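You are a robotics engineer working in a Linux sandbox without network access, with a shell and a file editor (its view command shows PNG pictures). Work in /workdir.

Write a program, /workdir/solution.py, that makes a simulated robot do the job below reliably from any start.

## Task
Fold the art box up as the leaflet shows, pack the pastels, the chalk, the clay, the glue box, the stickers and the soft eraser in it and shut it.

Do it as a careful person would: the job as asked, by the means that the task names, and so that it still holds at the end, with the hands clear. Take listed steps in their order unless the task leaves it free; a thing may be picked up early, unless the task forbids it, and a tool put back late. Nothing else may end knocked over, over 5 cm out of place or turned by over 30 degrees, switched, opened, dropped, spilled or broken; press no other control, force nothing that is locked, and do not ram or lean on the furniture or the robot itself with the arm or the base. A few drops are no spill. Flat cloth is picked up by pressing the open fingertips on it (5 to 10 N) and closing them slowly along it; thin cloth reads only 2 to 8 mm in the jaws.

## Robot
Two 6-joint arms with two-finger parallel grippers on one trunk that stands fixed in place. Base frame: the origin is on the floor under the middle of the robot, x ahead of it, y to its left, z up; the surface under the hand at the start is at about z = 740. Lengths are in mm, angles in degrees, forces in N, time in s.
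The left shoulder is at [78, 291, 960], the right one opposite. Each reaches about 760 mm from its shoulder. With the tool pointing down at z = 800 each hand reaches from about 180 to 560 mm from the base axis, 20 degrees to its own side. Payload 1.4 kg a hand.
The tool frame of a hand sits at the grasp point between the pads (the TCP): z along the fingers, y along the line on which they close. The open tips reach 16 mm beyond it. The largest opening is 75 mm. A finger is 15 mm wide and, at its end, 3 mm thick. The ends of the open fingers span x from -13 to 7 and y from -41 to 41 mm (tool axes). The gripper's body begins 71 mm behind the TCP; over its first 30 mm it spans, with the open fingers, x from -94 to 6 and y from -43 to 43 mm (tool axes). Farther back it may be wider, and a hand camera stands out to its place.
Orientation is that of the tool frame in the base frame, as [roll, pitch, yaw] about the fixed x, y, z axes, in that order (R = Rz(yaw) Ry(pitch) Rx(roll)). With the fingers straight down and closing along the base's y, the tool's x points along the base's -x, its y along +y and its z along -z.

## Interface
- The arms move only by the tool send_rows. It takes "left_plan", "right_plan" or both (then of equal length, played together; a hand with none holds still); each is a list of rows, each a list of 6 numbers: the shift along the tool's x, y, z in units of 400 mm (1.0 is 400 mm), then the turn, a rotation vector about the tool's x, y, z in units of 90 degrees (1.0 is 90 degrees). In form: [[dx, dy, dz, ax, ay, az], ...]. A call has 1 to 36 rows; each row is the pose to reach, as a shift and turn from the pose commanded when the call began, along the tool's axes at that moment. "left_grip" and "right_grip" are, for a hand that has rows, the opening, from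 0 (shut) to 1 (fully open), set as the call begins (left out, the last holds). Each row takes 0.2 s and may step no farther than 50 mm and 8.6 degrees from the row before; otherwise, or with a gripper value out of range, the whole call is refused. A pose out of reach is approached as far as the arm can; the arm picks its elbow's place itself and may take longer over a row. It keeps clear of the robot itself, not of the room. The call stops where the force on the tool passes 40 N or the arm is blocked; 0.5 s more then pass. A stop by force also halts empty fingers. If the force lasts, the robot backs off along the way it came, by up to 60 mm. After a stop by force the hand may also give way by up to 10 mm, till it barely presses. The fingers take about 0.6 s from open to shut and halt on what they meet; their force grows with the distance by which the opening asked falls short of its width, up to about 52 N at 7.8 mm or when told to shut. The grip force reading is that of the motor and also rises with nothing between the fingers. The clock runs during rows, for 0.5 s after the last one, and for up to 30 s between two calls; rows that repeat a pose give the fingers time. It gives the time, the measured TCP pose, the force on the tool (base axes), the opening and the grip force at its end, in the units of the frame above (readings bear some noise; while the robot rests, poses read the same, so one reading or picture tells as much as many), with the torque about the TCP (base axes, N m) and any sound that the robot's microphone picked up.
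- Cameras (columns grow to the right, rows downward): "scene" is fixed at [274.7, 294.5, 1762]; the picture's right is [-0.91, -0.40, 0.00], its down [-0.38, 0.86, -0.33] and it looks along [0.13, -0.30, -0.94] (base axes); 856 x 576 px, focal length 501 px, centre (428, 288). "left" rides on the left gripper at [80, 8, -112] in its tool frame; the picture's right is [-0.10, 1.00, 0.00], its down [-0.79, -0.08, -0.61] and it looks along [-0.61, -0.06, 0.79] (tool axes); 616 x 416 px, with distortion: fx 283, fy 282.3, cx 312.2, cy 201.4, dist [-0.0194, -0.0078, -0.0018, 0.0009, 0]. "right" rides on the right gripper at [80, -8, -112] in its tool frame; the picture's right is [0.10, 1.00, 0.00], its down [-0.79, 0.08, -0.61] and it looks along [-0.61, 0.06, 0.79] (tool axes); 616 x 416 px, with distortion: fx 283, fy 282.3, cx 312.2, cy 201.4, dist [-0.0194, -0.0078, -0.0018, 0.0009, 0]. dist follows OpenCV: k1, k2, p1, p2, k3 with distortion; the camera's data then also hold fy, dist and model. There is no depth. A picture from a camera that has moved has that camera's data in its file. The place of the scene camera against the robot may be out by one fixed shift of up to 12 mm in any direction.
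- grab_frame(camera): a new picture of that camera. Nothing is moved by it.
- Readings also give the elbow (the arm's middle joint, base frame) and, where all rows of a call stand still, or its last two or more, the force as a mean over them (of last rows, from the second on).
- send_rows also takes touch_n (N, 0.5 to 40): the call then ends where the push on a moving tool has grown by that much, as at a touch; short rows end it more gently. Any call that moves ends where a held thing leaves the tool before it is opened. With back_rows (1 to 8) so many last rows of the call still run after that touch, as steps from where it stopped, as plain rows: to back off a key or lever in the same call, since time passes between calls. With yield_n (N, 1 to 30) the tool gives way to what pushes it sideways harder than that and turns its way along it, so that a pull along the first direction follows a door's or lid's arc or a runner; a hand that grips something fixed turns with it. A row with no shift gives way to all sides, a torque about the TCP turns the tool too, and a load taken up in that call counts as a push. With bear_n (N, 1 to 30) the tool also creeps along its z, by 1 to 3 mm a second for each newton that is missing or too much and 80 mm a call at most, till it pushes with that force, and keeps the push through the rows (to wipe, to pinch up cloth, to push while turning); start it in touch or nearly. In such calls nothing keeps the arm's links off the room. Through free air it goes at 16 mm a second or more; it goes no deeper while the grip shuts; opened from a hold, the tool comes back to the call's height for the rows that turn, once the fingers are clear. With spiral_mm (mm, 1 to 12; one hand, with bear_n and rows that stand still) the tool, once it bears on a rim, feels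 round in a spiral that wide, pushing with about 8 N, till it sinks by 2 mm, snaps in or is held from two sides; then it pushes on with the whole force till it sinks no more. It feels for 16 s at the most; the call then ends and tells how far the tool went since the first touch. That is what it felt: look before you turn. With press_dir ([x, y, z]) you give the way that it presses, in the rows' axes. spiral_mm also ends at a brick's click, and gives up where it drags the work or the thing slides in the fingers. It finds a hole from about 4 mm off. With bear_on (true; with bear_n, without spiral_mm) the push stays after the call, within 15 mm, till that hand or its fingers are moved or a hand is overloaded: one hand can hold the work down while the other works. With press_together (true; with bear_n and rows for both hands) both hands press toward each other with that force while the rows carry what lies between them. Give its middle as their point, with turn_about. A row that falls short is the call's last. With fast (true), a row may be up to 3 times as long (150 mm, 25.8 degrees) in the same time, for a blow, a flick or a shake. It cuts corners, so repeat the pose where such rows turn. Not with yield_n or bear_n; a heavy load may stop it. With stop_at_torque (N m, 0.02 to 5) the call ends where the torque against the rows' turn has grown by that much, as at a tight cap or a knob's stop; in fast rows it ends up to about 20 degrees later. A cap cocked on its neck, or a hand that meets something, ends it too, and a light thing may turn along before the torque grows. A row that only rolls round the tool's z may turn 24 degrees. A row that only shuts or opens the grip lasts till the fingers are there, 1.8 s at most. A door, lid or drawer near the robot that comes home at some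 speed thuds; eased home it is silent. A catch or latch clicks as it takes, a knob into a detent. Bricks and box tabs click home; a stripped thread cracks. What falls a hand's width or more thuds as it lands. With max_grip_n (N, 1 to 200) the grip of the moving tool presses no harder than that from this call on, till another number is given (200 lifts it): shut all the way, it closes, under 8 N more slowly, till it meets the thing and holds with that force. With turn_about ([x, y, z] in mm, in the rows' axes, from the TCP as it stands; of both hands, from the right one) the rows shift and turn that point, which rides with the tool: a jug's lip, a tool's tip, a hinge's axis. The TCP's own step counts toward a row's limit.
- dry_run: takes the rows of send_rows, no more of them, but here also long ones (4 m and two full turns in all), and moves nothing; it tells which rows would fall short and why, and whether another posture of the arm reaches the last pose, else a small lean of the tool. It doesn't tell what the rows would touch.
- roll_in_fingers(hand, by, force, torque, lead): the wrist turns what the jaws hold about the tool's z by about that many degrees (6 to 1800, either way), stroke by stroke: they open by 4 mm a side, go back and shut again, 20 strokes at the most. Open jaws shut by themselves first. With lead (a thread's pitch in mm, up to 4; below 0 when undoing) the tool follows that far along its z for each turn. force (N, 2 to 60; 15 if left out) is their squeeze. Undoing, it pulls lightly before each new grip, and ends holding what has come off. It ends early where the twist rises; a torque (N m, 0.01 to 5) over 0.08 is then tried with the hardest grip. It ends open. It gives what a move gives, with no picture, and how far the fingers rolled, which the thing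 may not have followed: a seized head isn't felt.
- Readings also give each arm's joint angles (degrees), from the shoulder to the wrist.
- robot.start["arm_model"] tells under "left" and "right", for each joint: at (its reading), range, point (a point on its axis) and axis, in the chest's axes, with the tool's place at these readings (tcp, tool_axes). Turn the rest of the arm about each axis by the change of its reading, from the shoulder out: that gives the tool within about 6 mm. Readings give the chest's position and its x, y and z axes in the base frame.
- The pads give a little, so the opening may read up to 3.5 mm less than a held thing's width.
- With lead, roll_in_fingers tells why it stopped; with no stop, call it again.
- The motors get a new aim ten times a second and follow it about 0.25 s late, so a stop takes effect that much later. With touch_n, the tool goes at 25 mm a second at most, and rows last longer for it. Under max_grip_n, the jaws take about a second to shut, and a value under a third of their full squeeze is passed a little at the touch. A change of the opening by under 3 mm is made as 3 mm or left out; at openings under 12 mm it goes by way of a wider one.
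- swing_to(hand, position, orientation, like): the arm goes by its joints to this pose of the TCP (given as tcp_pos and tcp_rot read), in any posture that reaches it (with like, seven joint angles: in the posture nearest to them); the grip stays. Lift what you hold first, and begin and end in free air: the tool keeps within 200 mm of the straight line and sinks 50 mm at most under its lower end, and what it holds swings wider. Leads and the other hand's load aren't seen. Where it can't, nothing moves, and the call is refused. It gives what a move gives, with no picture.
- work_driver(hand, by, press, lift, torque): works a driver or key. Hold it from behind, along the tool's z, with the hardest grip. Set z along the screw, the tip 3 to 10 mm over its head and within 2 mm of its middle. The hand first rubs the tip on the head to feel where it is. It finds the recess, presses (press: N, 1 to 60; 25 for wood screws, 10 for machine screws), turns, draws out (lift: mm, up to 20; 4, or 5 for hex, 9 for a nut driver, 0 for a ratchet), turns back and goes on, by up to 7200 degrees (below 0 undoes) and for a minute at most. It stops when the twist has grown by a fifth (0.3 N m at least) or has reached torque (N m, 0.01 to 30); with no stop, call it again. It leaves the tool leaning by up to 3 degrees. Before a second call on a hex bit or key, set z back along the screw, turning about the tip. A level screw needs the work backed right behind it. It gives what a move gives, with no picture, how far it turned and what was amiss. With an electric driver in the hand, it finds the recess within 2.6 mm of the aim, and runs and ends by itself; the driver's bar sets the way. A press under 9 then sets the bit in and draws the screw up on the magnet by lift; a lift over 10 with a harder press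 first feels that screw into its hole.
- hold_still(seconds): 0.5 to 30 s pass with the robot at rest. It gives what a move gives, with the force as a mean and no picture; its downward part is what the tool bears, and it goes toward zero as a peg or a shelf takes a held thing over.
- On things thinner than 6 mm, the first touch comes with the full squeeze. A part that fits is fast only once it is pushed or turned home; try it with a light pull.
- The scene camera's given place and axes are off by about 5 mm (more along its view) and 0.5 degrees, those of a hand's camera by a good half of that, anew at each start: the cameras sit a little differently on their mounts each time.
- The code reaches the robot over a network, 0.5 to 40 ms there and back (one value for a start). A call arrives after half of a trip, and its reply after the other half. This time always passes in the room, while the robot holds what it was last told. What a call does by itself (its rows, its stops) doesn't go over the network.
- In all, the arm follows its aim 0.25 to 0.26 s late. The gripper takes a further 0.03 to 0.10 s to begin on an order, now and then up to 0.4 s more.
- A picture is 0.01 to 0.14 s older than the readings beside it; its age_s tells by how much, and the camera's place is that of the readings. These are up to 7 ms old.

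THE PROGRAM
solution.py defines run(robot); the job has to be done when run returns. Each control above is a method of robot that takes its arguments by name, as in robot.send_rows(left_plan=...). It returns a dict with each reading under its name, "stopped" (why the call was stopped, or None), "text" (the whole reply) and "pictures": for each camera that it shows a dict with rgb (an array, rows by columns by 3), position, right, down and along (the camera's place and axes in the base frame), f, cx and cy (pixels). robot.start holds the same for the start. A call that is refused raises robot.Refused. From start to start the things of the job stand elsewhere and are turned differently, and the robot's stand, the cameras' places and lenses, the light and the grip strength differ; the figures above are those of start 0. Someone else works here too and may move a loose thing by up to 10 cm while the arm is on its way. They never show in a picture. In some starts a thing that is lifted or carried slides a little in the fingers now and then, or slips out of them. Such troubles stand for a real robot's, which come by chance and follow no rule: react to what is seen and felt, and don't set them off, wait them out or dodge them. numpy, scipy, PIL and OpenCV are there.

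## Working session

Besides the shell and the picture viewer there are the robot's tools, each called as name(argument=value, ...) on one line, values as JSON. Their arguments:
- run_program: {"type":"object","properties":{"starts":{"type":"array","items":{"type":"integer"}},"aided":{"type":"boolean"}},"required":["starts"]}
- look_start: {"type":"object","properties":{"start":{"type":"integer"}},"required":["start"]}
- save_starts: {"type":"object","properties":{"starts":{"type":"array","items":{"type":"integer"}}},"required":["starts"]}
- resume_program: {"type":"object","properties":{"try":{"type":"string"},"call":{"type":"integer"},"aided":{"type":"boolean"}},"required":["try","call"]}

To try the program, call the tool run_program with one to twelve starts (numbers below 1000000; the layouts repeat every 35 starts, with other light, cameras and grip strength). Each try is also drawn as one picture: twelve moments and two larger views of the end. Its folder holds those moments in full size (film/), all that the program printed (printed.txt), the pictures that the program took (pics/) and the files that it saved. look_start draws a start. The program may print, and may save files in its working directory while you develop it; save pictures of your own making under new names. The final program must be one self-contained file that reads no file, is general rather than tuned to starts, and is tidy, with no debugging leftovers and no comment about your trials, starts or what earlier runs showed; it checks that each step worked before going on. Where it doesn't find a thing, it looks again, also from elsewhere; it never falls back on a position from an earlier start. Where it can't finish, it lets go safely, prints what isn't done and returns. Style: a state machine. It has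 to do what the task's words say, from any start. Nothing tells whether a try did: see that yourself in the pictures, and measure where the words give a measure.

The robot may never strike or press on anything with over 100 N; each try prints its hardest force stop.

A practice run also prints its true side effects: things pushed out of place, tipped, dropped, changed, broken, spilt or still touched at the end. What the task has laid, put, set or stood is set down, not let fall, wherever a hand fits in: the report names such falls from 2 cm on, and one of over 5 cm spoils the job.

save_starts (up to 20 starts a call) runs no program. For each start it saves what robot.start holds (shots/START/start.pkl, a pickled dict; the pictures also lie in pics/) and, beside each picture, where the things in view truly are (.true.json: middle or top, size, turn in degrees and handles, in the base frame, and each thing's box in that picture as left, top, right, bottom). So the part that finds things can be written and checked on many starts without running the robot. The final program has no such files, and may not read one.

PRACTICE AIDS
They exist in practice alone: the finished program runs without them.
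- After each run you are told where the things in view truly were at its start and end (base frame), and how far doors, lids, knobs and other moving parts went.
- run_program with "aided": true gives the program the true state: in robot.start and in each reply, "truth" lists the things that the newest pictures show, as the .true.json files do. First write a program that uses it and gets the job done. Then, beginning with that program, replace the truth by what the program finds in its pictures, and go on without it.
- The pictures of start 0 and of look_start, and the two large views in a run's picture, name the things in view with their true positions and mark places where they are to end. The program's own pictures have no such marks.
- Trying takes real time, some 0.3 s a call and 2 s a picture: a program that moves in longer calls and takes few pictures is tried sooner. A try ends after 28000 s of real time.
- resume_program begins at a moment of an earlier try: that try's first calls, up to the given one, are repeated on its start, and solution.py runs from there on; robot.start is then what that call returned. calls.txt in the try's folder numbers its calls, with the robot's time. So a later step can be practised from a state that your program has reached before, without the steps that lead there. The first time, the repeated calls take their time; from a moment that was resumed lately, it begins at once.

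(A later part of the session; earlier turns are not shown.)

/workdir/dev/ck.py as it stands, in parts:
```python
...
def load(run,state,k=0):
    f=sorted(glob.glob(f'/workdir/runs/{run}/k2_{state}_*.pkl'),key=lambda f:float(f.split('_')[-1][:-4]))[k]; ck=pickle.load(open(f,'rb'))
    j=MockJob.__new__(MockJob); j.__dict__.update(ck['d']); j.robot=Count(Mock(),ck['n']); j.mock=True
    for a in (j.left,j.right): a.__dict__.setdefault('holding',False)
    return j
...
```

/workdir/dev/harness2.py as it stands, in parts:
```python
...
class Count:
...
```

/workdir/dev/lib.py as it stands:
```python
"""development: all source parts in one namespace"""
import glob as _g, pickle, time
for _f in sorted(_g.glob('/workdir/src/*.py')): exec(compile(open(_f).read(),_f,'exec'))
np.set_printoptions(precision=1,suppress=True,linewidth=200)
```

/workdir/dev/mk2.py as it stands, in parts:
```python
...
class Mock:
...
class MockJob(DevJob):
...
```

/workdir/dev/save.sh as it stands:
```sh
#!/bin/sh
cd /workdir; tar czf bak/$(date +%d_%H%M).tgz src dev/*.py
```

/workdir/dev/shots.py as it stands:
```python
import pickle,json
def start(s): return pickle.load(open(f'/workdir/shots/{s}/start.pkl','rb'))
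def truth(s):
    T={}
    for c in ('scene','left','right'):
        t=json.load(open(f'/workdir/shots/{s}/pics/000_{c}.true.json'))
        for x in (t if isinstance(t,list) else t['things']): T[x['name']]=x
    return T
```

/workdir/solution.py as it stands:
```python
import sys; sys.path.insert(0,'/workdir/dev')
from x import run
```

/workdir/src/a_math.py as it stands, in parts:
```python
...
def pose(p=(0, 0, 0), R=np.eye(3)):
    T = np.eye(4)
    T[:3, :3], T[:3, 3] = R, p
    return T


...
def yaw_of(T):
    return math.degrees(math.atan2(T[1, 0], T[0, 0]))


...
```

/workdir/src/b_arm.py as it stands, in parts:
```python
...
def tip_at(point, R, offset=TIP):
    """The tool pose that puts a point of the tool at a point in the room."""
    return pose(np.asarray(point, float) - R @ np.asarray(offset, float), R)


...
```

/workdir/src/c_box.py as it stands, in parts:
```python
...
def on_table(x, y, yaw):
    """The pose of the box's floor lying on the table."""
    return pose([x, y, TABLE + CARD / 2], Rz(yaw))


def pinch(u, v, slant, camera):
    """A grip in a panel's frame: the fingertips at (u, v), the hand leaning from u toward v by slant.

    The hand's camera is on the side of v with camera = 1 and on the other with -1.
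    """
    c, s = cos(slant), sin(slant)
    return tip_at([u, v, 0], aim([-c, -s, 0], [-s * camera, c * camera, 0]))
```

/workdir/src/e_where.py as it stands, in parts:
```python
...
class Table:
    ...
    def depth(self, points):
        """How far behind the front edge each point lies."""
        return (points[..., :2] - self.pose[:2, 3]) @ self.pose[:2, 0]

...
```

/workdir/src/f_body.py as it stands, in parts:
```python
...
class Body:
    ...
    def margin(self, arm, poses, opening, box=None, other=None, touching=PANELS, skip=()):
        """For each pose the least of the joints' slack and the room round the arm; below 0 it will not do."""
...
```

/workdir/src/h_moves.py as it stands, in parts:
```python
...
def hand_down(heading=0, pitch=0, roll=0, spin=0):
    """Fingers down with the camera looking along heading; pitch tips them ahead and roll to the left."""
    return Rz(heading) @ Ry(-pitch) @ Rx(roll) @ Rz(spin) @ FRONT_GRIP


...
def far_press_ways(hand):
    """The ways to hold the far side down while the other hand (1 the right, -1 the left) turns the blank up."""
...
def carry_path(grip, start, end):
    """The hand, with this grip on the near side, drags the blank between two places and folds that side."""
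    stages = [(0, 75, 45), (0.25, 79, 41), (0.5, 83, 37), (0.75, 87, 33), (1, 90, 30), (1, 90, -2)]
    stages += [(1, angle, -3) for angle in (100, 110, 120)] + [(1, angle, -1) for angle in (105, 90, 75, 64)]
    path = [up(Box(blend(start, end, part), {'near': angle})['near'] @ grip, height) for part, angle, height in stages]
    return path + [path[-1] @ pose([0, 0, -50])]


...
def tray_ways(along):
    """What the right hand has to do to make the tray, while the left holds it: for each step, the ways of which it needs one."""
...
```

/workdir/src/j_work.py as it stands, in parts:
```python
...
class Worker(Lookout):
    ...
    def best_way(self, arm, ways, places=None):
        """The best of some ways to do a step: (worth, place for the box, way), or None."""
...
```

```bash
cd /workdir; cat src/e_where.py; cat dev/harness2.py dev/mk2.py dev/ck.py dev/all.py
```

```text
# ---------------------------------------------------------------- finding things on the table

CELL = 4
GRID = np.stack(np.meshgrid(np.arange(40, 900, CELL), np.arange(-820, 820, CELL), indexing='ij'), -1).astype(float)
Thing = namedtuple('Thing', 'size hue')
THINGS = {
    'pastels': Thing((92, 54, 17), (0.08, 0.8)),
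    'glue box': Thing((72, 40, 20), (-0.85, 0.29)),
    'stickers': Thing((50, 50, 20), (-0.03, -0.74)),
    'chalk': Thing((85, 36, 21), (-0.62, 0.7)),
    'clay': Thing((75, 30, 18), (0.36, -0.36)),
    'soft eraser': Thing((60, 26, 16), (0.3, 0.45)),
}


class Block(namedtuple('Block', 'pose size')):
    """A solid with square corners."""

    def room(self, centres, radii):
        beyond = np.abs(app(inv(self.pose), centres)) - np.asarray(self.size) / 2
        return np.linalg.norm(np.maximum(beyond, 0), axis=-1) + np.minimum(beyond.max(-1), 0) - radii

    def aligned(self, other):
        """The same solid, with its frame turned to lie as nearly as it can like that of another."""
        turn = yaw_of(other.pose) - yaw_of(self.pose)
        return Block(self.pose @ pose(R=Rz(turn - wrap(turn, 90 if self.size[0] == self.size[1] else 180))), self.size)

    def corners(self):
        return app(self.pose, np.array(list(itertools.product((-0.5, 0.5), repeat=3))) * self.size)


def from_above(views, images, height=0):
    """For each cell of the table: the images' mean value there, and how many of the views see it."""
    total = seen = 0
    for view, image in zip(views, images):
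        points = np.dstack([GRID, np.full(GRID.shape[:2], TABLE + height)])
        pixels, steep = view.project(points), np.clip(-4 * unit(points - view.pose[:3, 3])[..., 2] - 0.6, 0, 1)
        total, seen = total + steep * sample(image * view.free, pixels), seen + steep * sample(view.free, pixels)
    return (total / (seen + 0.3)).astype(np.float32), seen


def footprint(box, margin=0):
    """The cells that lie under the box or within margin of it."""
    cells = np.zeros(GRID.shape[:2], np.uint8)
    for name in NAMES:
        corners = (box.corners(name)[:, :2] - GRID[0, 0]) / CELL
        cv2.fillConvexPoly(cells, np.round(corners[:, ::-1]).astype(np.int32), 1)
    return ndimage.distance_transform_edt(1 - cells) * CELL <= margin


def blank_guesses(views):
    """The places that look like card of the flat blank's shape amid wood, the likeliest first."""
    middle, half, boxes = np.array(GRID.shape[:2]) // 2, 100, []
    shape = Box(on_table(*GRID[tuple(middle)], 0))
    inner, outer = (footprint(shape, margin)[tuple(slice(k - half, k + half + 1) for k in middle)] for margin in (0, 30))
    kernel = (inner / inner.sum() - (outer ^ inner) / (outer ^ inner).sum()).astype(np.float32)
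    for names in (['scene'], ['left'], ['right'], ['scene', 'left', 'right']):
        some = [view for view in views if view.camera.name in names]
        evidence, guesses = from_above(some, [view.blank for view in some])[0], []
        for yaw in range(-180, 180, 4):
            turned = cv2.warpAffine(kernel, cv2.getRotationMatrix2D((half, half), yaw, 1), kernel.shape)
            score = cv2.filter2D(evidence, -1, turned, borderType=cv2.BORDER_CONSTANT) * (GRID[..., 0] < 650)
            guesses.append((score.max(), *GRID.reshape(-1, 2)[score.argmax()], yaw))
        best = max(guesses)
        reverse = max(guess for guess in guesses if abs(wrap(guess[3] - best[3])) > 120)
        boxes += [Box(on_table(*guess[1:])) for guess in (best, reverse)]
    return sorted(boxes, key=lambda box: -sum(max(swivel(box, view, 10)[1], 0) for view in views))


def find_blank(views):
    """The flat blank, with the cameras calibrated on it; None if the pictures do not bear out any guess."""
    for box in blank_guesses(views)[:4]:
        for view in views:
            view.camera.mount = np.zeros(6)
            if view.camera.arm:
                view.camera.arm.kin = Kinematics(view.camera.arm.side, 0 * ARM_DOUBT)
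        for doubt in (10, 6, 3):
            box, sighted = calibrate(box, views, doubt)
        if len(sighted) > 0.6 * len(views):
            return box
    return None


class Table:
    """The table's front edge, the walls round the table and what stands on it."""
    LEAN = 0.3  # how far the leaflet leans back for each mm of its height

    def __init__(self, views, blank, things):
        wood, seen = from_above(views, (view.like((0, 0), 0.15) for view in views))
        known = footprint(blank, 12)
        for block in things:
            known |= block.room(np.dstack([GRID, np.full(known.shape, block.pose[2, 3])]), 0) < 25
        votes = np.where(known, 0, (wood - 0.55) * np.minimum(seen, 2))
        self.pose = self.front_edge(votes, blank)
        x, y = np.moveaxis(app(inv(self.pose), np.dstack([GRID, 0 * seen]))[..., :2], -1, 0)
        bare = ndimage.binary_opening((wood * seen > 0.6) | (wood > 0.5) | known, np.ones((3, 3))) & (x > 0)
        parts = ndimage.label(bare)[0]
        bare = parts == np.bincount(parts[parts > 0]).argmax()
        self.walls = []
        for across, normal in ((x, (1, 0, 0)), (y, (0, 1, 0)), (-y, (0, -1, 0))):
            end = np.percentile(across[bare], 99.9)
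            beyond = (across > end + 10) & (across < end + 40) & (x > 0) & (seen > 0.5)
            if beyond.sum() > 100:
                self.walls.append((self.pose[:3, :3] @ normal, end + self.pose[:3, 3] @ self.pose[:3, :3] @ normal))
        clutter = ndimage.binary_opening(~bare & (x > 60) & (seen > 0.5), np.ones((17, 17)))
        self.clearance = (ndimage.distance_transform_edt(~clutter) * CELL).astype(np.float32)
        self.bare = bare

    @staticmethod
    def front_edge(votes, blank):
        """The frame on the line that best parts wood from what lies before it, with x into the table."""
        near = (np.linalg.norm(GRID - blank.floor[:2, 3], axis=-1) < 520) & (votes != 0)
        best = -np.inf, None
        for yaw in np.arange(-70, 70, 0.5):
            depth = (GRID[near] - blank.floor[:2, 3]) @ [cos(yaw), sin(yaw)]
            sums = np.histogram(depth, np.arange(-400, 1, 2), weights=votes[near])[0]
            score = sums[::-1].cumsum()[::-1] - sums.cumsum()
            if score.max() > best[0]:
                best = score.max(), pose([*blank.floor[:2, 3], TABLE], Rz(yaw)) @ pose([2 * score.argmax() - 399, 0, 0])
        return best[1]

    def depth(self, points):
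        """How far behind the front edge each point lies."""
        return (points[..., :2] - self.pose[:2, 3]) @ self.pose[:2, 0]

    def room(self, centres, radii):
        cells = np.clip(np.round((centres[..., :2] - GRID[0, 0]) / CELL).astype(int), 0, np.array(GRID.shape[:2]) - 1)
        room = self.clearance[cells[..., 0], cells[..., 1]] + self.LEAN * np.clip(centres[..., 2] - radii - TABLE, 0, 100)
        for normal, end in self.walls:
            room = np.minimum(room, end - centres @ normal)
        return room - radii


COMPASS = np.stack([cos(np.arange(0, 360, 15)), sin(np.arange(0, 360, 15))])


def coloured(view, name):
    """1 for the pixels that have a thing's own colour, full or washed out."""
    hue = np.float32(THINGS[name].hue)
    reach = min(0.55 * np.linalg.norm(hue), 0.55 * np.linalg.norm(hue - CARD_HUE) + 0.05, 0.4)
    return ((view.like(hue, reach) + view.like(0.65 * hue, 0.45 * reach)) * view.free > 0).astype(np.uint8)


def silhouette(view, mask, point, length):
    """How far the patches of colour round a point reach in each direction, and where they are not cut off."""
    scale = view.focal[0] / np.linalg.norm(point - view.pose[:3, 3])
    size = int(6 * scale) // 2 * 2 + 3
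    patches = cv2.morphologyEx(cv2.morphologyEx(mask, cv2.MORPH_CLOSE, np.ones((size, size))), cv2.MORPH_OPEN, np.ones((3, 3)))
    _, labels, stats, middles = cv2.connectedComponentsWithStats(patches)
    areas = stats[:, 4] / scale ** 2
    near = (np.linalg.norm(middles - view.project(point), axis=1) < (length / 2 + 10) * scale) & (areas > 60) & (areas < 9000)
    if areas[near].sum() < 500:
        return None
    pixels = np.argwhere(near[labels])[:, ::-1]
    reaches = pixels @ COMPASS
    cut = cv2.erode(view.free, np.ones((7, 7)))[pixels[:, 1], pixels[:, 0]] < 0.5
    whole = reaches[cut].max(0, initial=-np.inf) < reaches.max(0) - 10 * scale
    return view, reaches.max(0), whole, scale


def fit_thing(size, views, masks, point):
    """How badly a thing of this size fits the patches of colour round a point, and the thing as it fits best."""
    shapes = [silhouette(view, mask, point + [0, 0, size[2] / 2], size[0]) for view, mask in zip(views, masks)]
    shapes = [shape for shape in shapes if shape and shape[2].sum() > 6]
    best = np.inf, None
    if max((whole.sum() for _, _, whole, _ in shapes), default=0) < 15:
        return best

    def lying(x, size):
        return Block(pose([*x[:2], point[2] + size[2] / 2], Rz(x[2])), size)

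    def misses(x, size):
        corners = lying(x, size).corners()
        gaps = [((view.project(corners) @ COMPASS).max(0) - reach, whole, scale) for view, reach, whole, scale in shapes]
        return np.concatenate([gap[whole] / (0.5 + scale) for gap, whole, scale in gaps])

    middle = optimize.least_squares(lambda x: misses([*x, 0], (size[1],) * 2 + size[2:]), point[:2], loss='soft_l1', max_nfev=8).x
    for order, doubt in (((0, 1, 2), 1), ((0, 2, 1), 2), ((1, 2, 0), 2)):
        faces = tuple(size[k] for k in order)
        yaw = min(range(0, 180, 15), key=lambda yaw: np.abs(misses([*middle, yaw], faces)).sum())
        fit = optimize.least_squares(misses, [*middle, yaw], loss='cauchy', f_scale=2, args=(faces,), max_nfev=25)
        miss = doubt * np.minimum(np.abs(fit.fun), 6).mean()
        if miss < best[0]:
            best = miss, lying(fit.x, faces)
    return best


def find_thing(name, views, where=True, level=0):
    """A thing that lies at a level over the table, in one of the cells where; None if it is not seen clearly."""
    size, masks = THINGS[name].size, [coloured(view, name) for view in views]
    share = from_above(views, masks, level + size[2] / 2)[0]
    score = (cv2.GaussianBlur(share, (0, 0), 12 / CELL) - cv2.GaussianBlur(share, (0, 0), 45 / CELL)
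             - 3 * cv2.dilate(np.maximum(cv2.blur(share, (30, 30)) - 0.45, 0), np.ones((41, 41)))) * where
    peaks = sorted(np.argwhere((score > 0.12) & (score == cv2.dilate(score, np.ones((21, 21))))).tolist(), key=lambda k: -score[tuple(k)])
    fits = [fit_thing(size, views, masks, np.r_[GRID[tuple(k)], TABLE + level]) for k in peaks[:4]]
    miss, block = min(fits, key=lambda fit: fit[0], default=(np.inf, None))
    return block if miss < 3.2 else None
"""development only: truth-based look, checkpoints, snapshots"""
from lib import *
import re,glob,os,json,traceback
CAL25={'left':[0.24,0.26,0.29,-0.64,1.06,-2.56],'right':[0.29,-0.18,0.8,-1.46,0.75,2.89]}
LOG=[None]
def log(*a):
    if LOG[0] is None: LOG[0]=open('log.txt','w')
    print(*a,file=LOG[0],flush=True)
NAME={'art box':'floor','art box left side':'near','art box right side':'far','art box left front ear':'near_front_ear','art box right front ear':'far_front_ear',
'art box left back ear':'near_back_ear','art box right back ear':'far_back_ear','art box front wall':'front','art box wall top':'top','art box inner wall':'inner','art box back wall':'back',
'art box lid':'lid','art box lid flap':'flap','art box left lid wing':'near_wing','art box right lid wing':'far_wing'}
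SHORT={n:''.join(w[0] for w in n.split('_')) if '_' in n else n for n in PANELS}
class Count:
    def __init__(s,r,n): s.r=r; s.n=n; s.last=n; s.start=r.start; s.Refused=r.Refused
    def __getattr__(s,k):
        f=getattr(s.r,k)
        def g(**a):
            o=f(**a); s.n+=1
            if k!='grab_frame': s.last=s.n
            return o
        return g
def floor_from(T,prev):
    b=T.get('art box')
    if not b: return prev
    B=on_table(*b['centre'][:2],b['yaw']); P=[((0,0),b['centre'][:2])]
    if b['tilt']>2: return None
    for n,t in T.items():
        k=NAME.get(n)
        if k in('near','far','front','back'): P.append((PANELS[k].hinge,t['pivot'][:2]))
        if k=='lid' and 'art box back wall' in T: P.append(((0,86.6+53.1*cos(T['art box back wall']['now'])),t['pivot'][:2]))
        if k=='flap' and 'art box back wall' in T and 'art box lid' in T:
            a=T['art box back wall']['now']; P.append(((0,86.6+53.1*cos(a)+163.1*cos(a+T['art box lid']['now'])),t['pivot'][:2]))
    if len(P)<3: return B
    a=np.array([complex(*p[0]) for p in P]); c=np.array([complex(*p[1]) for p in P]); z=np.sum((c-c.mean())*np.conj(a-a.mean())); z/=abs(z); o=c.mean()-z*a.mean()
    return on_table(o.real,o.imag,np.degrees(np.angle(z)))
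def mirror_truth(T,m):
    if m==1 or not T: return T or []
    out=[]
    for t in T:
        t=dict(t); t['name']=t['name'].replace('left','@').replace('right','left').replace('@','right')
        for k in ('centre','pivot'):
            if k in t: t[k]=[t[k][0],-t[k][1],t[k][2]]
        if 'yaw' in t: t['yaw']=wrap(180-t['yaw'])
        out.append(t)
    return out
class Dev:
    log=staticmethod(log); mock=False
    def note(s,r):
        super().note(r); s.t=r['time_s']
        extra=[l for l in r.get('text','').split('\n') if l and not re.match(r'(left|right)_[a-z_ ]+: |chest|time_s|head pan|(left|right) joints allow',l)]
        if extra: log('   >>',extra)
        return r
    def go(s,paths,openings=(),**k):
        for a,p in paths.items():
            m=s.margin(a,[x.pose for x in steps(p)],dict(openings).get(a,a.opening),skip=PANELS).min()
            if m<3: log('  CLOSE',a.side,round(m),app(inv(s.box.floor)@steps(p)[-1].pose,TIP))
        return super().go(paths,openings,**k)
    def play(s,commands,*a,**k):
        super().play(commands,*a,**k)
        for arm in commands:
            g=gap(arm.command,arm.reported)
            if not s.mock and g[0]>15 and not s.touching(arm): log('  OFF',arm.side,g,'call',s.robot.n,arm.q,arm.plain.inverse(arm.command)[0])
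    def touching(s,arm): return gap(arm.goal,arm.pose)[0]<12
    def route(s,a,*k):
        r=super().route(a,*k)
        if r[1]<0: log('  route',a.side,round(r[1]))
        return r
    def snap(s,tag,views=None,note=''):
        if s.mock: return
        views=views or [s.see(c) for c in (s.scene,s.left.camera,s.right.camera)]
        seen={t['name']:t for v in views for t in v.raw['truth']}; ims=[]
        for v in views:
            im=np.ascontiguousarray(v.raw['pic']['rgb'][:,:,::-1]); px=visible_edges(s.box,v).pixels if note else np.zeros((0,2))
            if not v.camera.arm:
                p=app(s.box.floor,[0,50,30]); u=v.project(p); k=v.focal[0]/np.linalg.norm(p-v.pose[:3,3])*1.0
                im=cv2.warpAffine(im,np.array([[1/k,0,308-u[0]/k],[0,1/k,208-u[1]/k]]),(616,416),flags=cv2.INTER_CUBIC); px=(px-u)/k+[308,208]
            for p in px: cv2.circle(im,tuple((p*16).astype(int)),14,(0,0,255),-1,cv2.LINE_AA,4)
            ims.append(im)
        im=np.hstack(ims); cv2.putText(im,f'{s.n} {tag}',(5,25),0,.8,(0,0,255),2); cv2.imwrite(f'snap_{s.n:02d}.png',im)
        ang={NAME[n]:t['now'] for n,t in seen.items() if 'now' in t and n in NAME}; b=seen.get('art box'); Bt=floor_from(seen,None)
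        if note: pickle.dump(dict(raw=[v.raw for v in views],before=s.before,box=s.box,cal={c.name:(c.mount,c.wood,c.arm and c.arm.kin.errors) for c in (s.scene,s.left.camera,s.right.camera)}),open(f'snap_{s.n:02d}.pkl','wb'))
        e='' if Bt is None else untwist(inv(s.shift@Bt)@s.box.floor)[[0,1,5]]
        log('SNAP',s.n,tag,note,s.box.floor[:2,3].round(),round(yaw_of(s.box.floor)),'err',e,'tilt',b and b['tilt'],' '.join(f"{SHORT[n]}={v:.0f}"+(f"/{ang[n]:.0f}" if n in ang and abs(ang[n]-v)>2.5 else '' if n in ang else '?') for n,v in s.box.angles.items() if n in tag.split() or abs(ang.get(n,v)-v)>2.5)); s.n+=1
    def look(s,*a,**k):
        if s.mock: return 1
        s.before=(s.box,a,k); r=super().look(*a,**k); s.snap(' '.join(k) or 'look',s.views,f'{r:.2f}'); return r
    def inspect(s,arm,*a,**k):
        if s.mock: return s.travel(arm,s.vantage(arm,k,[]),75)
        return super().inspect(arm,*a,**k)
    def hover(s,arm,T,o):
        if s.mock: s.see=lambda c:None
        return super().hover(arm,T,o)
    def find_again(s,name,views,*a):
        if s.mock: return
        super().find_again(name,views,*a); t={t['name']:t for v in views for t in v.raw['truth']}.get(name); b=s.blocks[name]
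        pickle.dump(dict(raw=[v.raw for v in views],poses=[v.pose for v in views],wood=[v.camera.wood for v in views],name=name,a=a),open(f'thing_{s.robot.n:03d}.pkl','wb'))
        if t: log('  found',name,b.pose[:3,3],'err',b.pose[:3,3]-app(s.shift,t['centre']),round(wrap(yaw_of(b.pose)-t['yaw'],90 if name=='stickers' else 180)),b.size,'tilt',t.get('tilt'))
    def rep(s,tag,a,off=TIP):
        T=a.pose; B=s.box.floor; log(f'  {tag}: {a.side[0]} tip',app(inv(B)@T,off),'err',B[:3,:3].T@(app(T,off)-app(a.goal,off)),np.degrees(B[:3,:3].T@logr(T[:3,:3]@a.goal[:3,:3].T)),'F',B[:3,:3].T@a.force,'w',a.opening)
    def see(s,cam):
        balls=[a.kin.balls(a.q,a.opening) for a in (s.left,s.right)]; balls=[np.concatenate(p) for p in zip(*balls)]
        g=s.robot.grab_frame(camera=cam.name); p=g['pictures'][cam.name]; p=p if s.mirror==1 else reflected(p); v=View(cam,p,balls)
        v.raw=dict(cam=cam.arm.side if cam.arm else 'scene',pic=p,balls=balls,q=v.q,truth=mirror_truth(g.get('truth'),s.mirror),mirror=s.mirror,arms={a.side:(a.q,a.reported,a.command,a.opening) for a in (s.left,s.right)}); return v
    def record(s,views): pickle.dump([v.raw for v in views],open('views.pkl','wb'))
    def survey(s):
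        r=super().survey()
        if r!='survey':
            import shots; n=int(os.getcwd().split('start')[-1]); T={t['name']:t for t in mirror_truth(list(shots.truth(n%35).values()),s.mirror)}; b=T['art box']; s.shift=s.box.floor@inv(floor_from(T,None))
            log('blank',s.box.floor[:2,3],round(yaw_of(s.box.floor),1),'err',s.box.floor[:2,3]-b['centre'][:2],round(wrap(yaw_of(s.box.floor)-b['yaw']),1),'offsets',s.left.kin.errors,s.right.kin.errors)
            log('things',[(k[:4],(*(s.blocks[k].pose[:2,3]-T[k]['centre'][:2]).round().astype(int).tolist(),round(wrap(yaw_of(s.blocks[k].pose)-T[k]['yaw'],90 if k=='stickers' else 180)),s.blocks[k].size[2]) if k in s.blocks and k in T else k in s.blocks) for k in THINGS])
            log('table',s.table.pose[:2,3],round(yaw_of(s.table.pose),1),s.table.walls)
        return r
class DevJob(Dev,Job): pass
def launch(robot,stop=None,cls=DevJob):
    t=robot.start.get('time_s',0); ck=None; mock=type(robot).__name__=='Mock'
    if t>0:
        best=min(glob.glob('/workdir/runs/*/k2_*.pkl'),key=lambda f:(round(abs(float(f.split('_')[-1][:-4])-t),1),-os.path.getmtime(f)))
        ck=pickle.load(open(best,'rb')); log('resume',best,t)
    if ck is None:
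        j=cls(Count(robot,0)); j.T={}; state=j.first
    else:
        j=cls.__new__(cls); j.__dict__.update(ck['d']); j.robot=Count(robot,ck['n']); state={'shut_lid':'lower_lid'}.get(ck['state'],ck['state'])
    j.n=0; j.mock=mock; robot_job[0]=j
    try:
        same=troubles=0
        while state and state!=stop:
            t0=time.process_time(); was=state
            try: state=getattr(j,state)()
            except Trouble as e:
                log('TROUBLE',state,e); troubles+=1
                if troubles>2 or state!='pack' or mock: raise
                j.recover()
            same=(same+1)*(was==state)
            if same>(12 if state=='pack' else 7): raise Trouble('loop')
            if not mock: pickle.dump(dict(d={k:v for k,v in j.__dict__.items() if k not in('robot','views','see')},n=j.robot.last,state=state),open(f'k2_{state}_{j.t:.2f}.pkl','wb'))
            log(f'== {state} at call {j.robot.last}, {j.t:.0f} s, cpu {time.process_time()-t0:.1f}')
    except Exception:
        log(''.join(traceback.format_exc().splitlines(True)[3:]))
        if mock: raise
robot_job=[None]
"""mk2.py stop [from] [run]: offline reach check from a checkpoint, then write the dev stub"""
import sys,os,glob,pickle,traceback
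from harness2 import *
import shots
class Mock:
    Refused=Exception
    def __init__(s): s.start={}; s.t=0; s.w={}
    def swing_to(s,**k): return dict(stopped=None,text='',time_s=s.t)
    def hold_still(s,seconds): s.t+=seconds; return dict(stopped=None,text="",time_s=s.t)
    def send_rows(s,**k):
        r=dict(stopped=None,text='heard: click')
        for n in ('left','right'):
            if n+'_grip' in k: s.w[n]=max(k[n+'_grip']*75,2 if k.get('max_grip_n')!=GRIP_FORCE else 0)
        s.t+=.2*len(k.get('left_plan') or k['right_plan'])+.5; r['time_s']=s.t; return r
class MockJob(DevJob):
    def note(s,r):
        if 'left_tcp_pos' in r: return super().note(r)
        for a in (s.left,s.right): a.q=a.kin.inverse(a.goal)[0]; a.reported=a.plain.forward(a.q); a.opening=s.robot.r.w.get(a.name,a.opening)
        s.t=r['time_s']; s.heard+='click'; return r
    def plan_move(s,*a):
        r=super().plan_move(*a); s.width=r and r[1].width; return r
    def grip(s,arm,o,*a,**k):
        super().grip(arm,o,*a,**k)
        if k.get('max_grip_n')==GRIP_FORCE: arm.opening=s.robot.r.w[arm.name]=s.width
        elif o==0 and k: arm.opening=s.robot.r.w[arm.name]=9
def brief(f='log.txt'): return ''.join(l for l in open(f) if not l.startswith('  ') or any(k in l for k in ('CLOSE','route')))
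if __name__=='__main__':
    stop=sys.argv[1] if len(sys.argv)>1 and sys.argv[1]!='-' else None
    open('/workdir/solution.py','w').write(f"import sys; sys.path.insert(0,'/workdir/dev')\nfrom harness2 import *\ndef run(robot): launch(robot,{stop!r})\n")
    if len(sys.argv)>2:
        m=Mock(); os.makedirs('/tmp/mock',exist_ok=True); os.chdir('/tmp/mock')
        f=max(glob.glob(f'/workdir/runs/{sys.argv[3] if len(sys.argv)>3 else "*"}/k2_{sys.argv[2]}_*.pkl'),key=os.path.getmtime); ck=pickle.load(open(f,'rb')); os.utime(f)
        print('resume',f.split('/')[3],'call',ck['n']); m.start['time_s']=m.t=ck['d']['t']
        try: launch(m,stop,MockJob); print(brief(),'mock ok')
        except Exception: print(open('log.txt').read()[-1500:])
import sys; sys.path.insert(0,'/workdir/dev')
from mk2 import *
import harness2,io
harness2.LOG[0]=io.StringIO()
def load(run,state,k=0):
    f=sorted(glob.glob(f'/workdir/runs/{run}/k2_{state}_*.pkl'),key=lambda f:float(f.split('_')[-1][:-4]))[k]; ck=pickle.load(open(f,'rb'))
    j=MockJob.__new__(MockJob); j.__dict__.update(ck['d']); j.robot=Count(Mock(),ck['n']); j.mock=True
    for a in (j.left,j.right): a.__dict__.setdefault('holding',False)
    return j
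if __name__=='__main__':
  for s in (18,14,0,2,13,25,32):
    j=load(f'058_start{s}','front_ears'); w,place,way=j.best_way(j.right,ear_ways(j.box,'far_front_ear'))
    out=[]
    for k in (9,11,12,13):
        T=place@way.path[k].pose; q=j.right.solve(T)[0]; c,r=j.right.kin.balls(q,3); c2,r2=j.left.kin.balls(j.left.q,60)
        D=np.linalg.norm(c[:,None]-c2,axis=-1)-r[:,None]-r2; a,b=np.unravel_index(D.argmin(),D.shape)
        tr=j.table.room(c,r); out.append((k,round(D.min()),int(a),int(b),round(tr.min()),int(tr.argmin())))
    print(s,round(w),out,q, app(inv(place),c[40]))
"""all.py stop [starts]: mock runs from the fake surveys"""
from mk2 import *
import harness2,multiprocessing,io
def one(n):
    harness2.LOG[0]=io.StringIO(); j=MockJob.__new__(MockJob); j.__dict__.update(pickle.load(open(f'/tmp/fake/{n}.pkl','rb'))); j.robot=Count(Mock(),0); state='plan_work'; t=time.process_time()
    try:
        k=0
        while state and state!=sys.argv[1] and k<45: k+=1; log(f'[{state}]'); state=getattr(j,state)()
    except Trouble as e: log('FAIL',e)
    except Exception: log(traceback.format_exc()[-700:])
    L=[l.strip() for l in harness2.LOG[0].getvalue().split('\n') if l and (not l.startswith('  ') or 'CLOSE' in l and int(l.split()[2])<0 or 'route' in l and int(l.split()[2])<-8)]
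    return f'{n} ({time.process_time()-t:.0f}s) '+' '.join(l for l,m in zip(L,L[1:]+['[']) if not(l[0]=='[' and m[0]=='['))
with multiprocessing.Pool(2) as p:
    for r in p.imap(one,[int(a) for a in sys.argv[2:]] or range(35)): print(r,flush=True)
```

```bash
cd /workdir/dev; cat fake.py; cat lib.py; cat l.sh t.sh usex.sh; cat x.py | head -60; nproc; free -g
```

```text
"""a survey checkpoint for every layout from its start pictures and the truth -> /tmp/fake/S.pkl"""
from mk2 import *
os.makedirs('/tmp/fake',exist_ok=True)
FE=Table.front_edge
for n in map(int,sys.argv[1:]):
    m=Mock(); m.start=shots.start(n); T=shots.truth(n); j=MockJob.__new__(MockJob); j.mock=True; Body.__init__(j,m)
    if cos(T['art box']['yaw'])<0: j.reset(-1)
    T={t['name']:t for t in mirror_truth(list(T.values()),j.mirror)}; box=Box(floor_from(T,None))
    balls=[np.concatenate(p) for p in zip(*[a.kin.balls(a.q,a.opening) for a in (j.left,j.right)])]
    V=[View(c,m.start['pictures'][c.name] if j.mirror==1 else reflected(m.start['pictures'][c.name]),balls) for c in (j.scene,j.left.camera,j.right.camera)]
    for v in V:
        if v.camera.arm: v.pose=v.pose@swivel(box,v,8)[0]
        refine(box,[v],{},(20,14,9,6,4,2),np.repeat([8,3] if v.camera.arm else [8,.5],3),outline=True)
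        f,c=support(box,[v]); v.good=not v.camera.arm or f>max(25,.6*c)
    for k in THINGS:
        if k in T: j.blocks[k]=Block(pose([*T[k]['centre'][:2],740+THINGS[k].size[2]/2],Rz(T[k]['yaw'])),THINGS[k].size)
    if n not in (4,7):
        def fe(votes,blank):
            near=(np.linalg.norm(GRID-blank.floor[:2,3],axis=-1)<520)&(votes!=0)
            sc={e:votes[near][GRID[near][:,0]>e].sum()-votes[near][GRID[near][:,0]<=e].sum() for e in (205,255,305,355)}
            return pose([max(sc,key=sc.get),0,740])
        Table.front_edge=staticmethod(fe)
    else: Table.front_edge=staticmethod(FE)
    j.box=box; j.table=Table([v for v in V if v.good],box,list(j.blocks.values())); j.blocks['table']=j.table
    for a in (j.left,j.right): a.command=a.goal=pose([330,-300*a.kin.sign,960],FRONT_GRIP); a.q=a.kin.inverse(a.goal)[0]; a.reported=a.plain.forward(a.q); a.adrift=False
    print(n,[k for k in THINGS if k not in T],box.floor[:2,3].round(),round(yaw_of(box.floor)),j.table.pose[:2,3].round(),round(yaw_of(j.table.pose)),[(w[:2].round(1).tolist(),round(e)) for w,e in j.table.walls])
    pickle.dump({k:v for k,v in j.__dict__.items() if k!='robot'},open(f'/tmp/fake/{n}.pkl','wb'))
"""development: all source parts in one namespace"""
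import glob as _g, pickle, time
for _f in sorted(_g.glob('/workdir/src/*.py')): exec(compile(open(_f).read(),_f,'exec'))
np.set_printoptions(precision=1,suppress=True,linewidth=200)
d=$(ls -d /workdir/runs/${1:-}* | sort | tail -1); echo $d; cut -c1-${2:-230} $d/log.txt
# t.sh RUN N starts...: the last N log lines without traceback
r=$1; n=$2; shift; shift
for s in "$@"; do echo "--- $s"; grep -v -E '^( {4,}[^ >]|  File|Traceback|lib.Trouble)' /workdir/runs/${r}_start$s/log.txt | tail -$n | cut -c1-210; done
printf "import sys; sys.path.insert(0,'/workdir/dev')\nfrom x import run\n" > /workdir/solution.py
cd /workdir/dev && python3 -c "import x"
from harness2 import *
class X(DevJob):
    first='test'; shift=np.eye(4)
    def truth(s):
        T={t['name']:t for c in ('scene','left') for t in mirror_truth(s.robot.grab_frame(camera=c)['truth'],s.mirror)}
        return floor_from(T,None)
    def test(s):
        for a in (s.left,s.right): s.anchor(a); s.rest(a)
        s.box=Box(s.truth()); arm=s.left; n=int(os.getcwd().split('start')[-1])
        for force in {3:(4,8),10:(6,12),14:(16,3)}[n]:
            for sign in (1,-1):
                B=s.box.floor; p=app(B,[0,70,0]); T=tip_at([*p[:2],TABLE+CARD],hand_down(-20,10))
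                M=pose([10*sign,50*sign,0])@about(p,Rz(-20*sign))
                s.travel(arm,up(T,40),75); s.go({arm:up(T,8)},wait=1); s.go({arm:[Step(T),Step(T,(0,0,-force))]},stride=5,wait=1)
                A=arm.pose; F0=arm.force
                s.go({arm:Step(M@T,(0,0,-force))},stride=10,turn=3,wait=2); A2=arm.pose; F=arm.force
                s.go({arm:Step(A2)},stride=5); s.lift_off(arm,50)
                B2=s.truth(); s.box=Box(B2)
                log(force,sign,'F',F0,F,'hand',app(A2,TIP)-app(A,TIP),round(wrap(yaw_of(A2)-yaw_of(A)),1),'card',app(B2,[0,70,0])-p,round(yaw_of(B2)-yaw_of(B),1))
def run(robot): launch(robot,None,X)
2
               total        used        free      shared  buff/cache   available
Mem:               3           0           2           0           0           3
Swap:              0           0           0
```

```bash
cd /workdir/dev; cat > /tmp/lay.py <<'E'
import sys; sys.path.insert(0,'/workdir/dev')
from mk2 import *
for n in range(35):
    d=pickle.load(open(f'/tmp/fake/{n}.pkl','rb')); b=d['box']; t=d['table']
    print(n,d['mirror'],b.floor[:2,3].round(),round(yaw_of(b.floor)),'edge',round(float(t.pose[:2,3]@t.pose[:2,0])),round(yaw_of(t.pose)),'depth',round(float(t.depth(b.floor[:3,3]))),'walls',[(w[0][:2].round(1).tolist(),round(w[1])) for w in t.walls],' '.join(f"{k[:2]}({d['blocks'][k].pose[0,3]:.0f},{d['blocks'][k].pose[1,3]:.0f})" for k in THINGS))
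E
python3 /tmp/lay.py
```

```text
0 1 [523. -47.] -22 edge 305 0 depth 218 walls [([0.0, -1.0], 472)] pa(557,374) gl(397,-404) st(399,-304) ch(407,266) cl(367,392) so(659,-300)
1 1 [451. -93.] -18 edge 255 0 depth 196 walls [([0.0, 1.0], 800), ([0.0, -1.0], 476)] pa(402,380) gl(311,-371) st(406,-365) ch(520,353) cl(404,477) so(561,-368)
2 1 [399. -88.] 6 edge 255 0 depth 144 walls [([0.0, 1.0], 736), ([0.0, -1.0], 520)] pa(450,363) gl(565,-395) st(347,-390) ch(532,271) cl(630,369) so(431,-406)
3 1 [386. -65.] 33 edge 205 0 depth 181 walls [([0.0, 1.0], 788), ([0.0, -1.0], 472)] pa(287,365) gl(523,-315) st(295,-345) ch(549,138) cl(525,376) so(560,-407)
4 1 [ 420. -366.] -38 edge 362 -36 depth 193 walls [([0.8, -0.6], 964), ([0.6, 0.8], 822), ([-0.6, -0.8], 445)] pa(653,64) gl(88,-512) st(216,-611) ch(702,-84) cl(505,8) so(337,-622)
5 1 [386. -16.] 12 edge 205 0 depth 181 walls [([0.0, -1.0], 424)] pa(308,534) gl(357,-349) st(542,-322) ch(392,419) cl(587,338) so(304,-258)
6 1 [364. -77.] -25 edge 205 0 depth 159 walls [([0.0, -1.0], 472)] pa(409,345) gl(327,-342) st(458,-423) ch(275,279) cl(665,237) so(491,-295)
7 1 [ 358. -341.] -66 edge 319 -42 depth 175 walls [([0.7, -0.7], 987), ([-0.7, -0.7], 407)] pa(771,-144) gl(379,-687) st(67,-482) ch(713,35) cl(643,-70) so(321,-582)
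8 -1 [410.  90.] 28 edge 205 0 depth 205 walls [([0.0, 1.0], 576), ([0.0, -1.0], 664)] pa(650,-228) gl(653,434) st(511,399) ch(373,-310) cl(471,-400) so(573,313)
9 1 [484. -66.] -26 edge 305 0 depth 179 walls [([0.0, -1.0], 476)] pa(411,366) gl(431,-383) st(698,-311) ch(622,353) cl(399,245) so(597,-404)
10 1 [ 413. -158.] 36 edge 205 0 depth 208 walls [([0.0, 1.0], 796), ([0.0, -1.0], 580)] pa(297,263) gl(354,-446) st(443,-480) ch(615,295) cl(410,275) so(526,-393)
11 1 [ 510. -111.] -23 edge 305 0 depth 205 walls [([0.0, 1.0], 760), ([0.0, -1.0], 472)] pa(383,380) gl(399,-425) st(594,-390) ch(523,324) cl(714,280) so(737,-361)
12 1 [472. -49.] 26 edge 255 0 depth 217 walls [([0.0, 1.0], 760), ([0.0, -1.0], 472)] pa(367,434) gl(669,-236) st(702,-348) ch(509,328) cl(672,400) so(531,-335)
13 1 [ 450. -109.] 5 edge 305 0 depth 145 walls [([0.0, 1.0], 768), ([0.0, -1.0], 524)] pa(441,440) gl(431,-386) st(711,-451) ch(491,299) cl(621,215) so(645,-360)
14 1 [403.  -8.] 13 edge 255 0 depth 148 walls [([0.0, -1.0], 472)] pa(376,423) gl(393,-315) st(608,-388) ch(529,366) cl(485,473) so(532,-308)
15 1 [398. -75.] 10 edge 255 0 depth 143 walls [([0.0, 1.0], 768), ([0.0, -1.0], 472)] pa(432,431) gl(322,-381) st(505,-386) ch(446,319) cl(551,182) so(516,-298)
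16 1 [ 413. -116.] 26 edge 255 0 depth 158 walls [([0.0, -1.0], 524)] pa(370,312) gl(652,-415) st(485,-396) ch(500,343) cl(652,404) so(301,-321)
17 1 [388. -19.] 33 edge 205 0 depth 183 walls [([0.0, -1.0], 476)] pa(285,435) gl(310,-338) st(481,-402) ch(553,328) cl(459,424) so(403,-310)
18 1 [391.  58.] 0 edge 255 0 depth 136 walls [([0.0, -1.0], 424)] pa(464,501) gl(668,-281) st(513,-237) ch(658,325) cl(620,460) so(329,-288)
19 1 [ 503. -105.] -13 edge 305 0 depth 198 walls [([0.0, -1.0], 576)] pa(371,359) gl(514,-483) st(756,-469) ch(490,315) cl(389,228) so(618,-385)
20 1 [ 421. -136.] -25 edge 255 0 depth 166 walls [([0.0, -1.0], 524)] pa(622,241) gl(300,-379) st(565,-382) ch(446,326) cl(467,427) so(365,-464)
21 1 [ 521. -101.] 13 edge 255 0 depth 266 walls [([0.0, -1.0], 528)] pa(505,368) gl(631,-330) st(392,-435) ch(744,279) cl(345,253) so(316,-442)
22 1 [367. -99.] 20 edge 205 0 depth 162 walls [([0.0, 1.0], 664), ([0.0, -1.0], 576)] pa(367,368) gl(310,-465) st(540,-366) ch(525,301) cl(529,175) so(444,-350)
23 1 [ 450. -146.] -5 edge 255 0 depth 195 walls [([0.0, -1.0], 528)] pa(320,320) gl(484,-450) st(621,-453) ch(648,294) cl(432,372) so(311,-321)
24 1 [ 503. -173.] -14 edge 355 0 depth 148 walls [([0.0, -1.0], 576)] pa(449,272) gl(444,-465) st(687,-364) ch(554,245) cl(717,295) so(741,-478)
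25 1 [ 461. -111.] -1 edge 255 0 depth 206 walls [([0.0, 1.0], 776), ([0.0, -1.0], 524)] pa(312,308) gl(413,-396) st(310,-307) ch(594,296) cl(423,337) so(554,-418)
26 1 [413. -97.] 5 edge 205 0 depth 208 walls [([0.0, -1.0], 476)] pa(298,365) gl(300,-426) st(551,-339) ch(516,477) cl(406,323) so(462,-436)
27 1 [ 442. -141.] -20 edge 255 0 depth 187 walls [([0.0, 1.0], 804), ([0.0, -1.0], 528)] pa(545,348) gl(338,-437) st(428,-464) ch(389,285) cl(651,312) so(694,-342)
28 1 [542. -69.] 32 edge 305 0 depth 237 walls [([0.0, 1.0], 800), ([0.0, -1.0], 476)] pa(424,344) gl(368,-396) st(523,-392) ch(527,341) cl(458,469) so(474,-297)
29 1 [463. -37.] 22 edge 305 0 depth 158 walls [([0.0, -1.0], 472)] pa(392,411) gl(420,-359) st(533,-353) ch(503,341) cl(614,285) so(644,-244)
30 -1 [480. -93.] 0 edge 255 0 depth 225 walls [([0.0, 1.0], 528)] pa(323,-320) gl(331,416) st(627,324) ch(426,-375) cl(690,-363) so(475,385)
31 1 [499. -80.] -20 edge 305 0 depth 194 walls [([0.0, 1.0], 776), ([0.0, -1.0], 476)] pa(372,261) gl(371,-305) st(537,-365) ch(472,391) cl(684,344) so(463,-440)
32 1 [430.  37.] 26 edge 255 0 depth 175 walls [([0.0, -1.0], 424)] pa(370,458) gl(372,-308) st(313,-214) ch(594,517) cl(584,346) so(454,-322)
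33 1 [ 446. -127.] 5 edge 355 0 depth 91 walls [([0.0, 1.0], 660), ([0.0, -1.0], 572)] pa(627,258) gl(328,-363) st(618,-516) ch(398,320) cl(621,105) so(505,-418)
34 1 [525.  17.] 25 edge 355 0 depth 170 walls [([0.0, -1.0], 424)] pa(571,425) gl(441,-227) st(672,-303) ch(699,429) cl(635,314) so(430,-304)
```

```bash
cd /workdir/dev; grep -h -B3 -A3 "meet" ../runs/058_start22/log.txt ../runs/058_start5/log.txt | cut -c1-260 | head -50; grep -h "^work" ../runs/058_start*/log.txt
```

```text
  put clay [2.9 0. ]
== hook_side at call 65, 120 s, cpu 4.2
SNAP 0 look 0.96 [ 367. -100.] 20 err [-0.  -0.2 -0. ] tilt 0 
   >> ["right hand out of reach, approached as far as the arm can: row 21 (row 21: the arm would meet the robot's body; short by 5.0 mm and 3.0 degrees)"]
   >> ["right hand out of reach, approached as far as the arm can: row 8 (row 8: the arm would meet the robot's body; short by 21.0 mm and 0.0 degrees)"]
   >> ["right hand out of reach, approached as far as the arm can: row 9 (row 9: the arm would meet the robot's body; short by 4.0 mm and 0.0 degrees)"]
TROUBLE hook_side the right arm does not get where it should
               ~~~~~~~~~~~~~~~~^^
  File "/workdir/src/k_job.py", line 65, in hook_side
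--
== hook_side at call 65, 114 s, cpu 4.7
SNAP 0 look 0.93 [386. -18.] 12 err [0.3 0.6 0.3] tilt 0 
  route left -2
   >> ['left hand out of reach, approached as far as the arm can: row 11 (row 11: the arm would meet the other arm; short by 22.0 mm and 3.0 degrees)']
  route left -10
   >> ['left hand out of reach, approached as far as the arm can: row 1 (row 1: the arm would meet the other arm; short by 17.0 mm and 0.0 degrees)']
  route left -12
   >> ['left hand out of reach, approached as far as the arm can: row 1 (row 1: the arm would meet the other arm; short by 15.0 mm and 0.0 degrees)']
TROUBLE hook_side the left arm does not get where it should
               ~~~~~~~~~~~~~~~~^^
  File "/workdir/src/k_job.py", line 65, in hook_side
work 1.8 [415. -28.] -20 ['chalk'] 0 left [6]
work 7.2 [ 415. -108.] -20 [] 0 right [5, 2]
work 11.3 [385. -44.] -10 [] 0 left [7, 6]
work 11.5 [385.  20.] -15 [] 0 left [7, 7]
work 9.5 [ 385. -124.] -10 [] 0 left [6, 6]
work 4.8 [400. -92.] -20 ['clay'] 0 right [-2]
work 5.4 [ 400. -108.] -15 ['stickers'] 0 left [6, 2]
work 4.5 [400. -60.] -15 ['chalk'] 0 right [7]
work 9.7 [430. -28.] -25 [] 0 right [5, -2]
work 3.6 [400. -44.] -20 ['stickers'] 0 right [7]
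work 5.4 [385. -28.] -15 ['soft eraser'] 0 left [7, 7]
```

```bash
cd /workdir/dev; cat > map.py <<'E'
from ck import *
def job(n=2):
    j=MockJob.__new__(MockJob); j.__dict__.update(pickle.load(open(f'/tmp/fake/{n}.pkl','rb'))); j.robot=Count(Mock(),0); return j
if __name__=='__main__':
    j=job(); j.blocks={}
    grip=pinch(24,-80+15+0,-28,-1)
    for yaw in (-30,-20,-10,0):
        for x in (370,385,400,415,430,445):
            row=[]
            for y in (-160,-100,-40,20):
                P=on_table(x,y,yaw); j.box=Box(P)
                h=j.best_way(j.right,far_press_ways(-1))
                g=pinch(24,-80-app(h[2].path[-1].pose,TIP)[1] if h else -15,-28,-1)
                m=j.margin(j.left,carry_path(g,P,P@pose([-9,0,0])),20,skip=[*PANELS,'partner'])
                t=[j.best_way(j.right,w,[(0,P)]) for w in tray_ways(30)]
                row.append(f"h{h[0] if h else -99:4.0f} c{m.min():4.0f}@{m.argmin():2d} t"+''.join('.' if a is None else '%x'%int(min(a[0]-a[2].worth,15)) for a in t))
            print(yaw,x,' | '.join(row),flush=True)
E
time python3 map.py
```

```text
-30 370 h  -3 c -10@ 8 t24..cc.. | h  -3 c   5@13 t24..cc.. | h  -3 c   5@13 t24..cb.. | h  -3 c   5@13 t24..c2..
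-30 385 h   7 c -13@ 8 t24.4cc7. | h   7 c   2@ 8 t24.4cc7. | h   7 c  10@ 8 t24.4ca7. | h   7 c  14@ 8 t24.4c37.
-30 400 h   7 c -18@ 8 t24.ccccc | h   7 c  -5@ 8 t24.ccccc | h   7 c   6@ 8 t24.cc7c7 | h   7 c  11@ 8 t24.cc.c.
-30 415 h   7 c -24@ 8 t24cccccc | h   7 c -15@ 8 t24cccccc | h   7 c   2@ 8 t24ccc7c9 | h   7 c   7@ 8 t24ccc.c2
-30 430 h   7 c -29@ 8 t24cccccc | h   7 c -16@ 8 t24ccccca | h   7 c  -4@ 8 t24ccc8cb | h   7 c   3@ 8 t24ccc.c4
-30 445 h   7 c -35@ 8 t24888888 | h   7 c -17@ 8 t24cccccb | h   7 c -12@ 8 t24ccc8cc | h   7 c  -1@ 8 t24ccc.c6
-20 370 h -99 c -12@13 t247ccc.. | h -99 c -12@13 t247ccc.. | h -99 c -12@13 t247ccc.. | h -99 c -12@13 t247cc7..
-20 385 h   7 c  -3@ 8 t24ccccb5 | h   7 c   1@13 t24ccccb5 | h   7 c   1@13 t24ccccb5 | h   7 c   1@13 t24ccc8b5
-20 400 h   7 c  -9@ 8 t24cccccc | h   7 c  10@ 8 t24cccccc | h   7 c  16@13 t24cccccb | h   7 c  16@13 t24ccc9cc
-20 415 h   7 c -15@ 8 t24ccccac | h   7 c   4@ 8 t24cccccc | h   7 c  13@ 8 t24cccccc | h   7 c  16@ 8 t.4cccacc
-20 430 h   7 c -20@ 8 t24cccc8c | h   7 c  -6@ 8 t24cccccc | h   7 c   9@ 8 t.4cccccc | h   7 c  12@ 8 t.4cccbcc
-20 445 h   7 c -26@ 8 t.4cccc7c | h   7 c -10@ 8 t.4cccccc | h   7 c   3@ 8 t.4cccccc | h   7 c   8@ 8 t.4acc7cc
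-10 370 h  -3 c -21@13 t24ccbc.. | h  -3 c -21@13 t24cccc2. | h  -3 c -21@13 t24cccc2. | h  -3 c -21@13 t24cccc2.
-10 385 h   7 c -10@13 t24cccc.c | h   7 c -10@13 t24ccccbc | h   7 c -10@13 t24cccccc | h   7 c -10@13 t.4cccccc
-10 400 h   7 c   1@ 8 t24cccc.c | h   7 c   3@13 t24cccc8c | h   7 c   3@13 t.4cccccc | h   7 c   3@13 t.4cccccc
-10 415 h   7 c  -5@ 8 t.4cccc.c | h   7 c  14@ 8 t.4cccc6c | h   7 c  18@13 t.4cccccc | h   7 c  18@13 t.4cc99cc
-10 430 h   4 c -11@ 8 t.4cccc.c | h   7 c   8@ 8 t.4cccc4c | h   7 c  21@ 8 t.4cccccc | h   7 c  22@13 t.4cb22cc
-10 445 h   1 c -16@ 8 t.4cccc.c | h   7 c   2@ 8 t.4ccbc2c | h   7 c  17@ 8 t.4cc77bc | h   7 c  19@ 8 t.465..cc
0 370 h -99 c -28@13 t24cc8c.b | h -99 c -28@13 t24cccc.b | h -99 c -28@13 t.4cccc7b | h -99 c -28@13 t.4ccccab
0 385 h -99 c -16@13 t24cc7c6c | h   6 c -16@13 t.4cccc.c | h   7 c -16@13 t.4cccc4c | h   7 c -16@13 t.4ccbbcc
0 400 h -99 c  -3@13 t.4cc7ccc | h   6 c  -3@13 t.4cccc.c | h   7 c  -3@13 t.4ccbc2c | h   7 c  -3@13 t.4cc55ac
0 415 h -99 c   4@ 8 t.4cc7ccc | h   6 c  12@13 t.4cccc.c | h   7 c  12@13 t.4ccaa.c | h   7 c  12@13 t.4ca..8c
0 430 h -99 c  -1@ 8 t.4cc6ccc | h   6 c  17@ 8 t.4cccc.c | h   7 c  27@13 t.4cc33.c | h   6 c  25@13 t.484..5c
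0 445 h -99 c  -7@ 8 t.4cc6acc | h   6 c  11@ 8 t.4cc35.c | h   6 c  27@ 8 t.4ca...c | h   6 c  27@13 t.42...4c
real	1m6.093s
user	1m6.158s
sys	0m0.071s
```

```bash
cd /workdir; sh dev/save.sh >/dev/null; cd dev; cat > /tmp/p.py <<'E'
from map import *
j=job(); j.blocks={}; j.box=Box(on_table(2000,0,0))
for b in (-60,-35,0):
  print('bearing',b)
  for pitch in (-25,-12,0,15,30,42,50):
    P=np.array([tip_at(j.left.kin.base*[1,1,0]+[d*cos(b),d*sin(b),743],hand_down(b,pitch)) for d in range(200,761,40)])
    print(f'{pitch:4d}',' '.join(f'{m:4.0f}' for m in j.margin(j.left,P,0,skip=['partner'])))
print('    ',' '.join(f'{d:4d}' for d in range(200,761,40)))
E
cp /tmp/p.py p_.py; python3 p_.py
```

```text
bearing -60
 -25  -28   -9   11   17    6  -13  -28  -48  -68  -88 -108 -128 -148 -168 -188
 -12  -38  -25   -5   15   29   18   -3  -22  -42  -62  -82 -102 -122 -142 -162
   0  -52  -39  -19    1   21   40   23    3  -17  -37  -57  -77  -97 -117 -137
  15  -50  -50  -34  -14    6   26   40   36   17   -3  -23  -43  -63  -83 -103
  30  -55  -41  -29  -17   -2   17   36   40   40   30   10  -10  -30  -50  -70
  42  -10   -1  -36  -22   -3   15   24   24   24   24   24   15   -5  -25  -45
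  50  -57   -7  -49  -36  -21   -3    4    4    4    4    4    4    4  -11  -31
bearing -35
 -25   27   32   25   17    6  -13  -28  -48  -68  -88 -108 -128 -148 -168 -188
 -12   -0   33   40   37   29   17   -3  -22  -42  -62  -82 -102 -122 -142 -162
   0  -23   10   40   40   40   40   23    3  -17  -37  -57  -77  -97 -117 -137
  15  -48  -15   18   40   40   40   40   36   16   -3  -23  -43  -63  -83 -103
  30  -31  -18    2   30   40   40   40   40   40   30   10  -10  -30  -50  -70
  42  -10   -1    9   18   24   24   24   24   24   24   24   15   -5  -25  -45
  50  -57   -7  -12    4    4    4    4    4    4    4    4    4    4  -11  -31
bearing 0
 -25   39   32   25   17    6  -13  -28  -48  -68  -88 -108 -128 -148 -168 -188
 -12   22   40   40   37   29   17   -3  -23  -42  -62  -82 -102 -122 -142 -162
   0   -6   34   40   40   40   40   23    3  -17  -37  -57  -77  -97 -117 -137
  15  -36    4   37   40   40   40   40   36   16   -4  -23  -43  -63  -83 -103
  30  -21  -13   20   30   40   40   40   40   40   30   10  -10  -30  -50  -70
  42  -10   -1    9   18   24   24   24   24   24   24   24   14   -6  -26  -46
  50  -57   -7   -0    4    4    4    4    4    4    4    4    4    4  -11  -31
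      200  240  280  320  360  400  440  480  520  560  600  640  680  720  760
```

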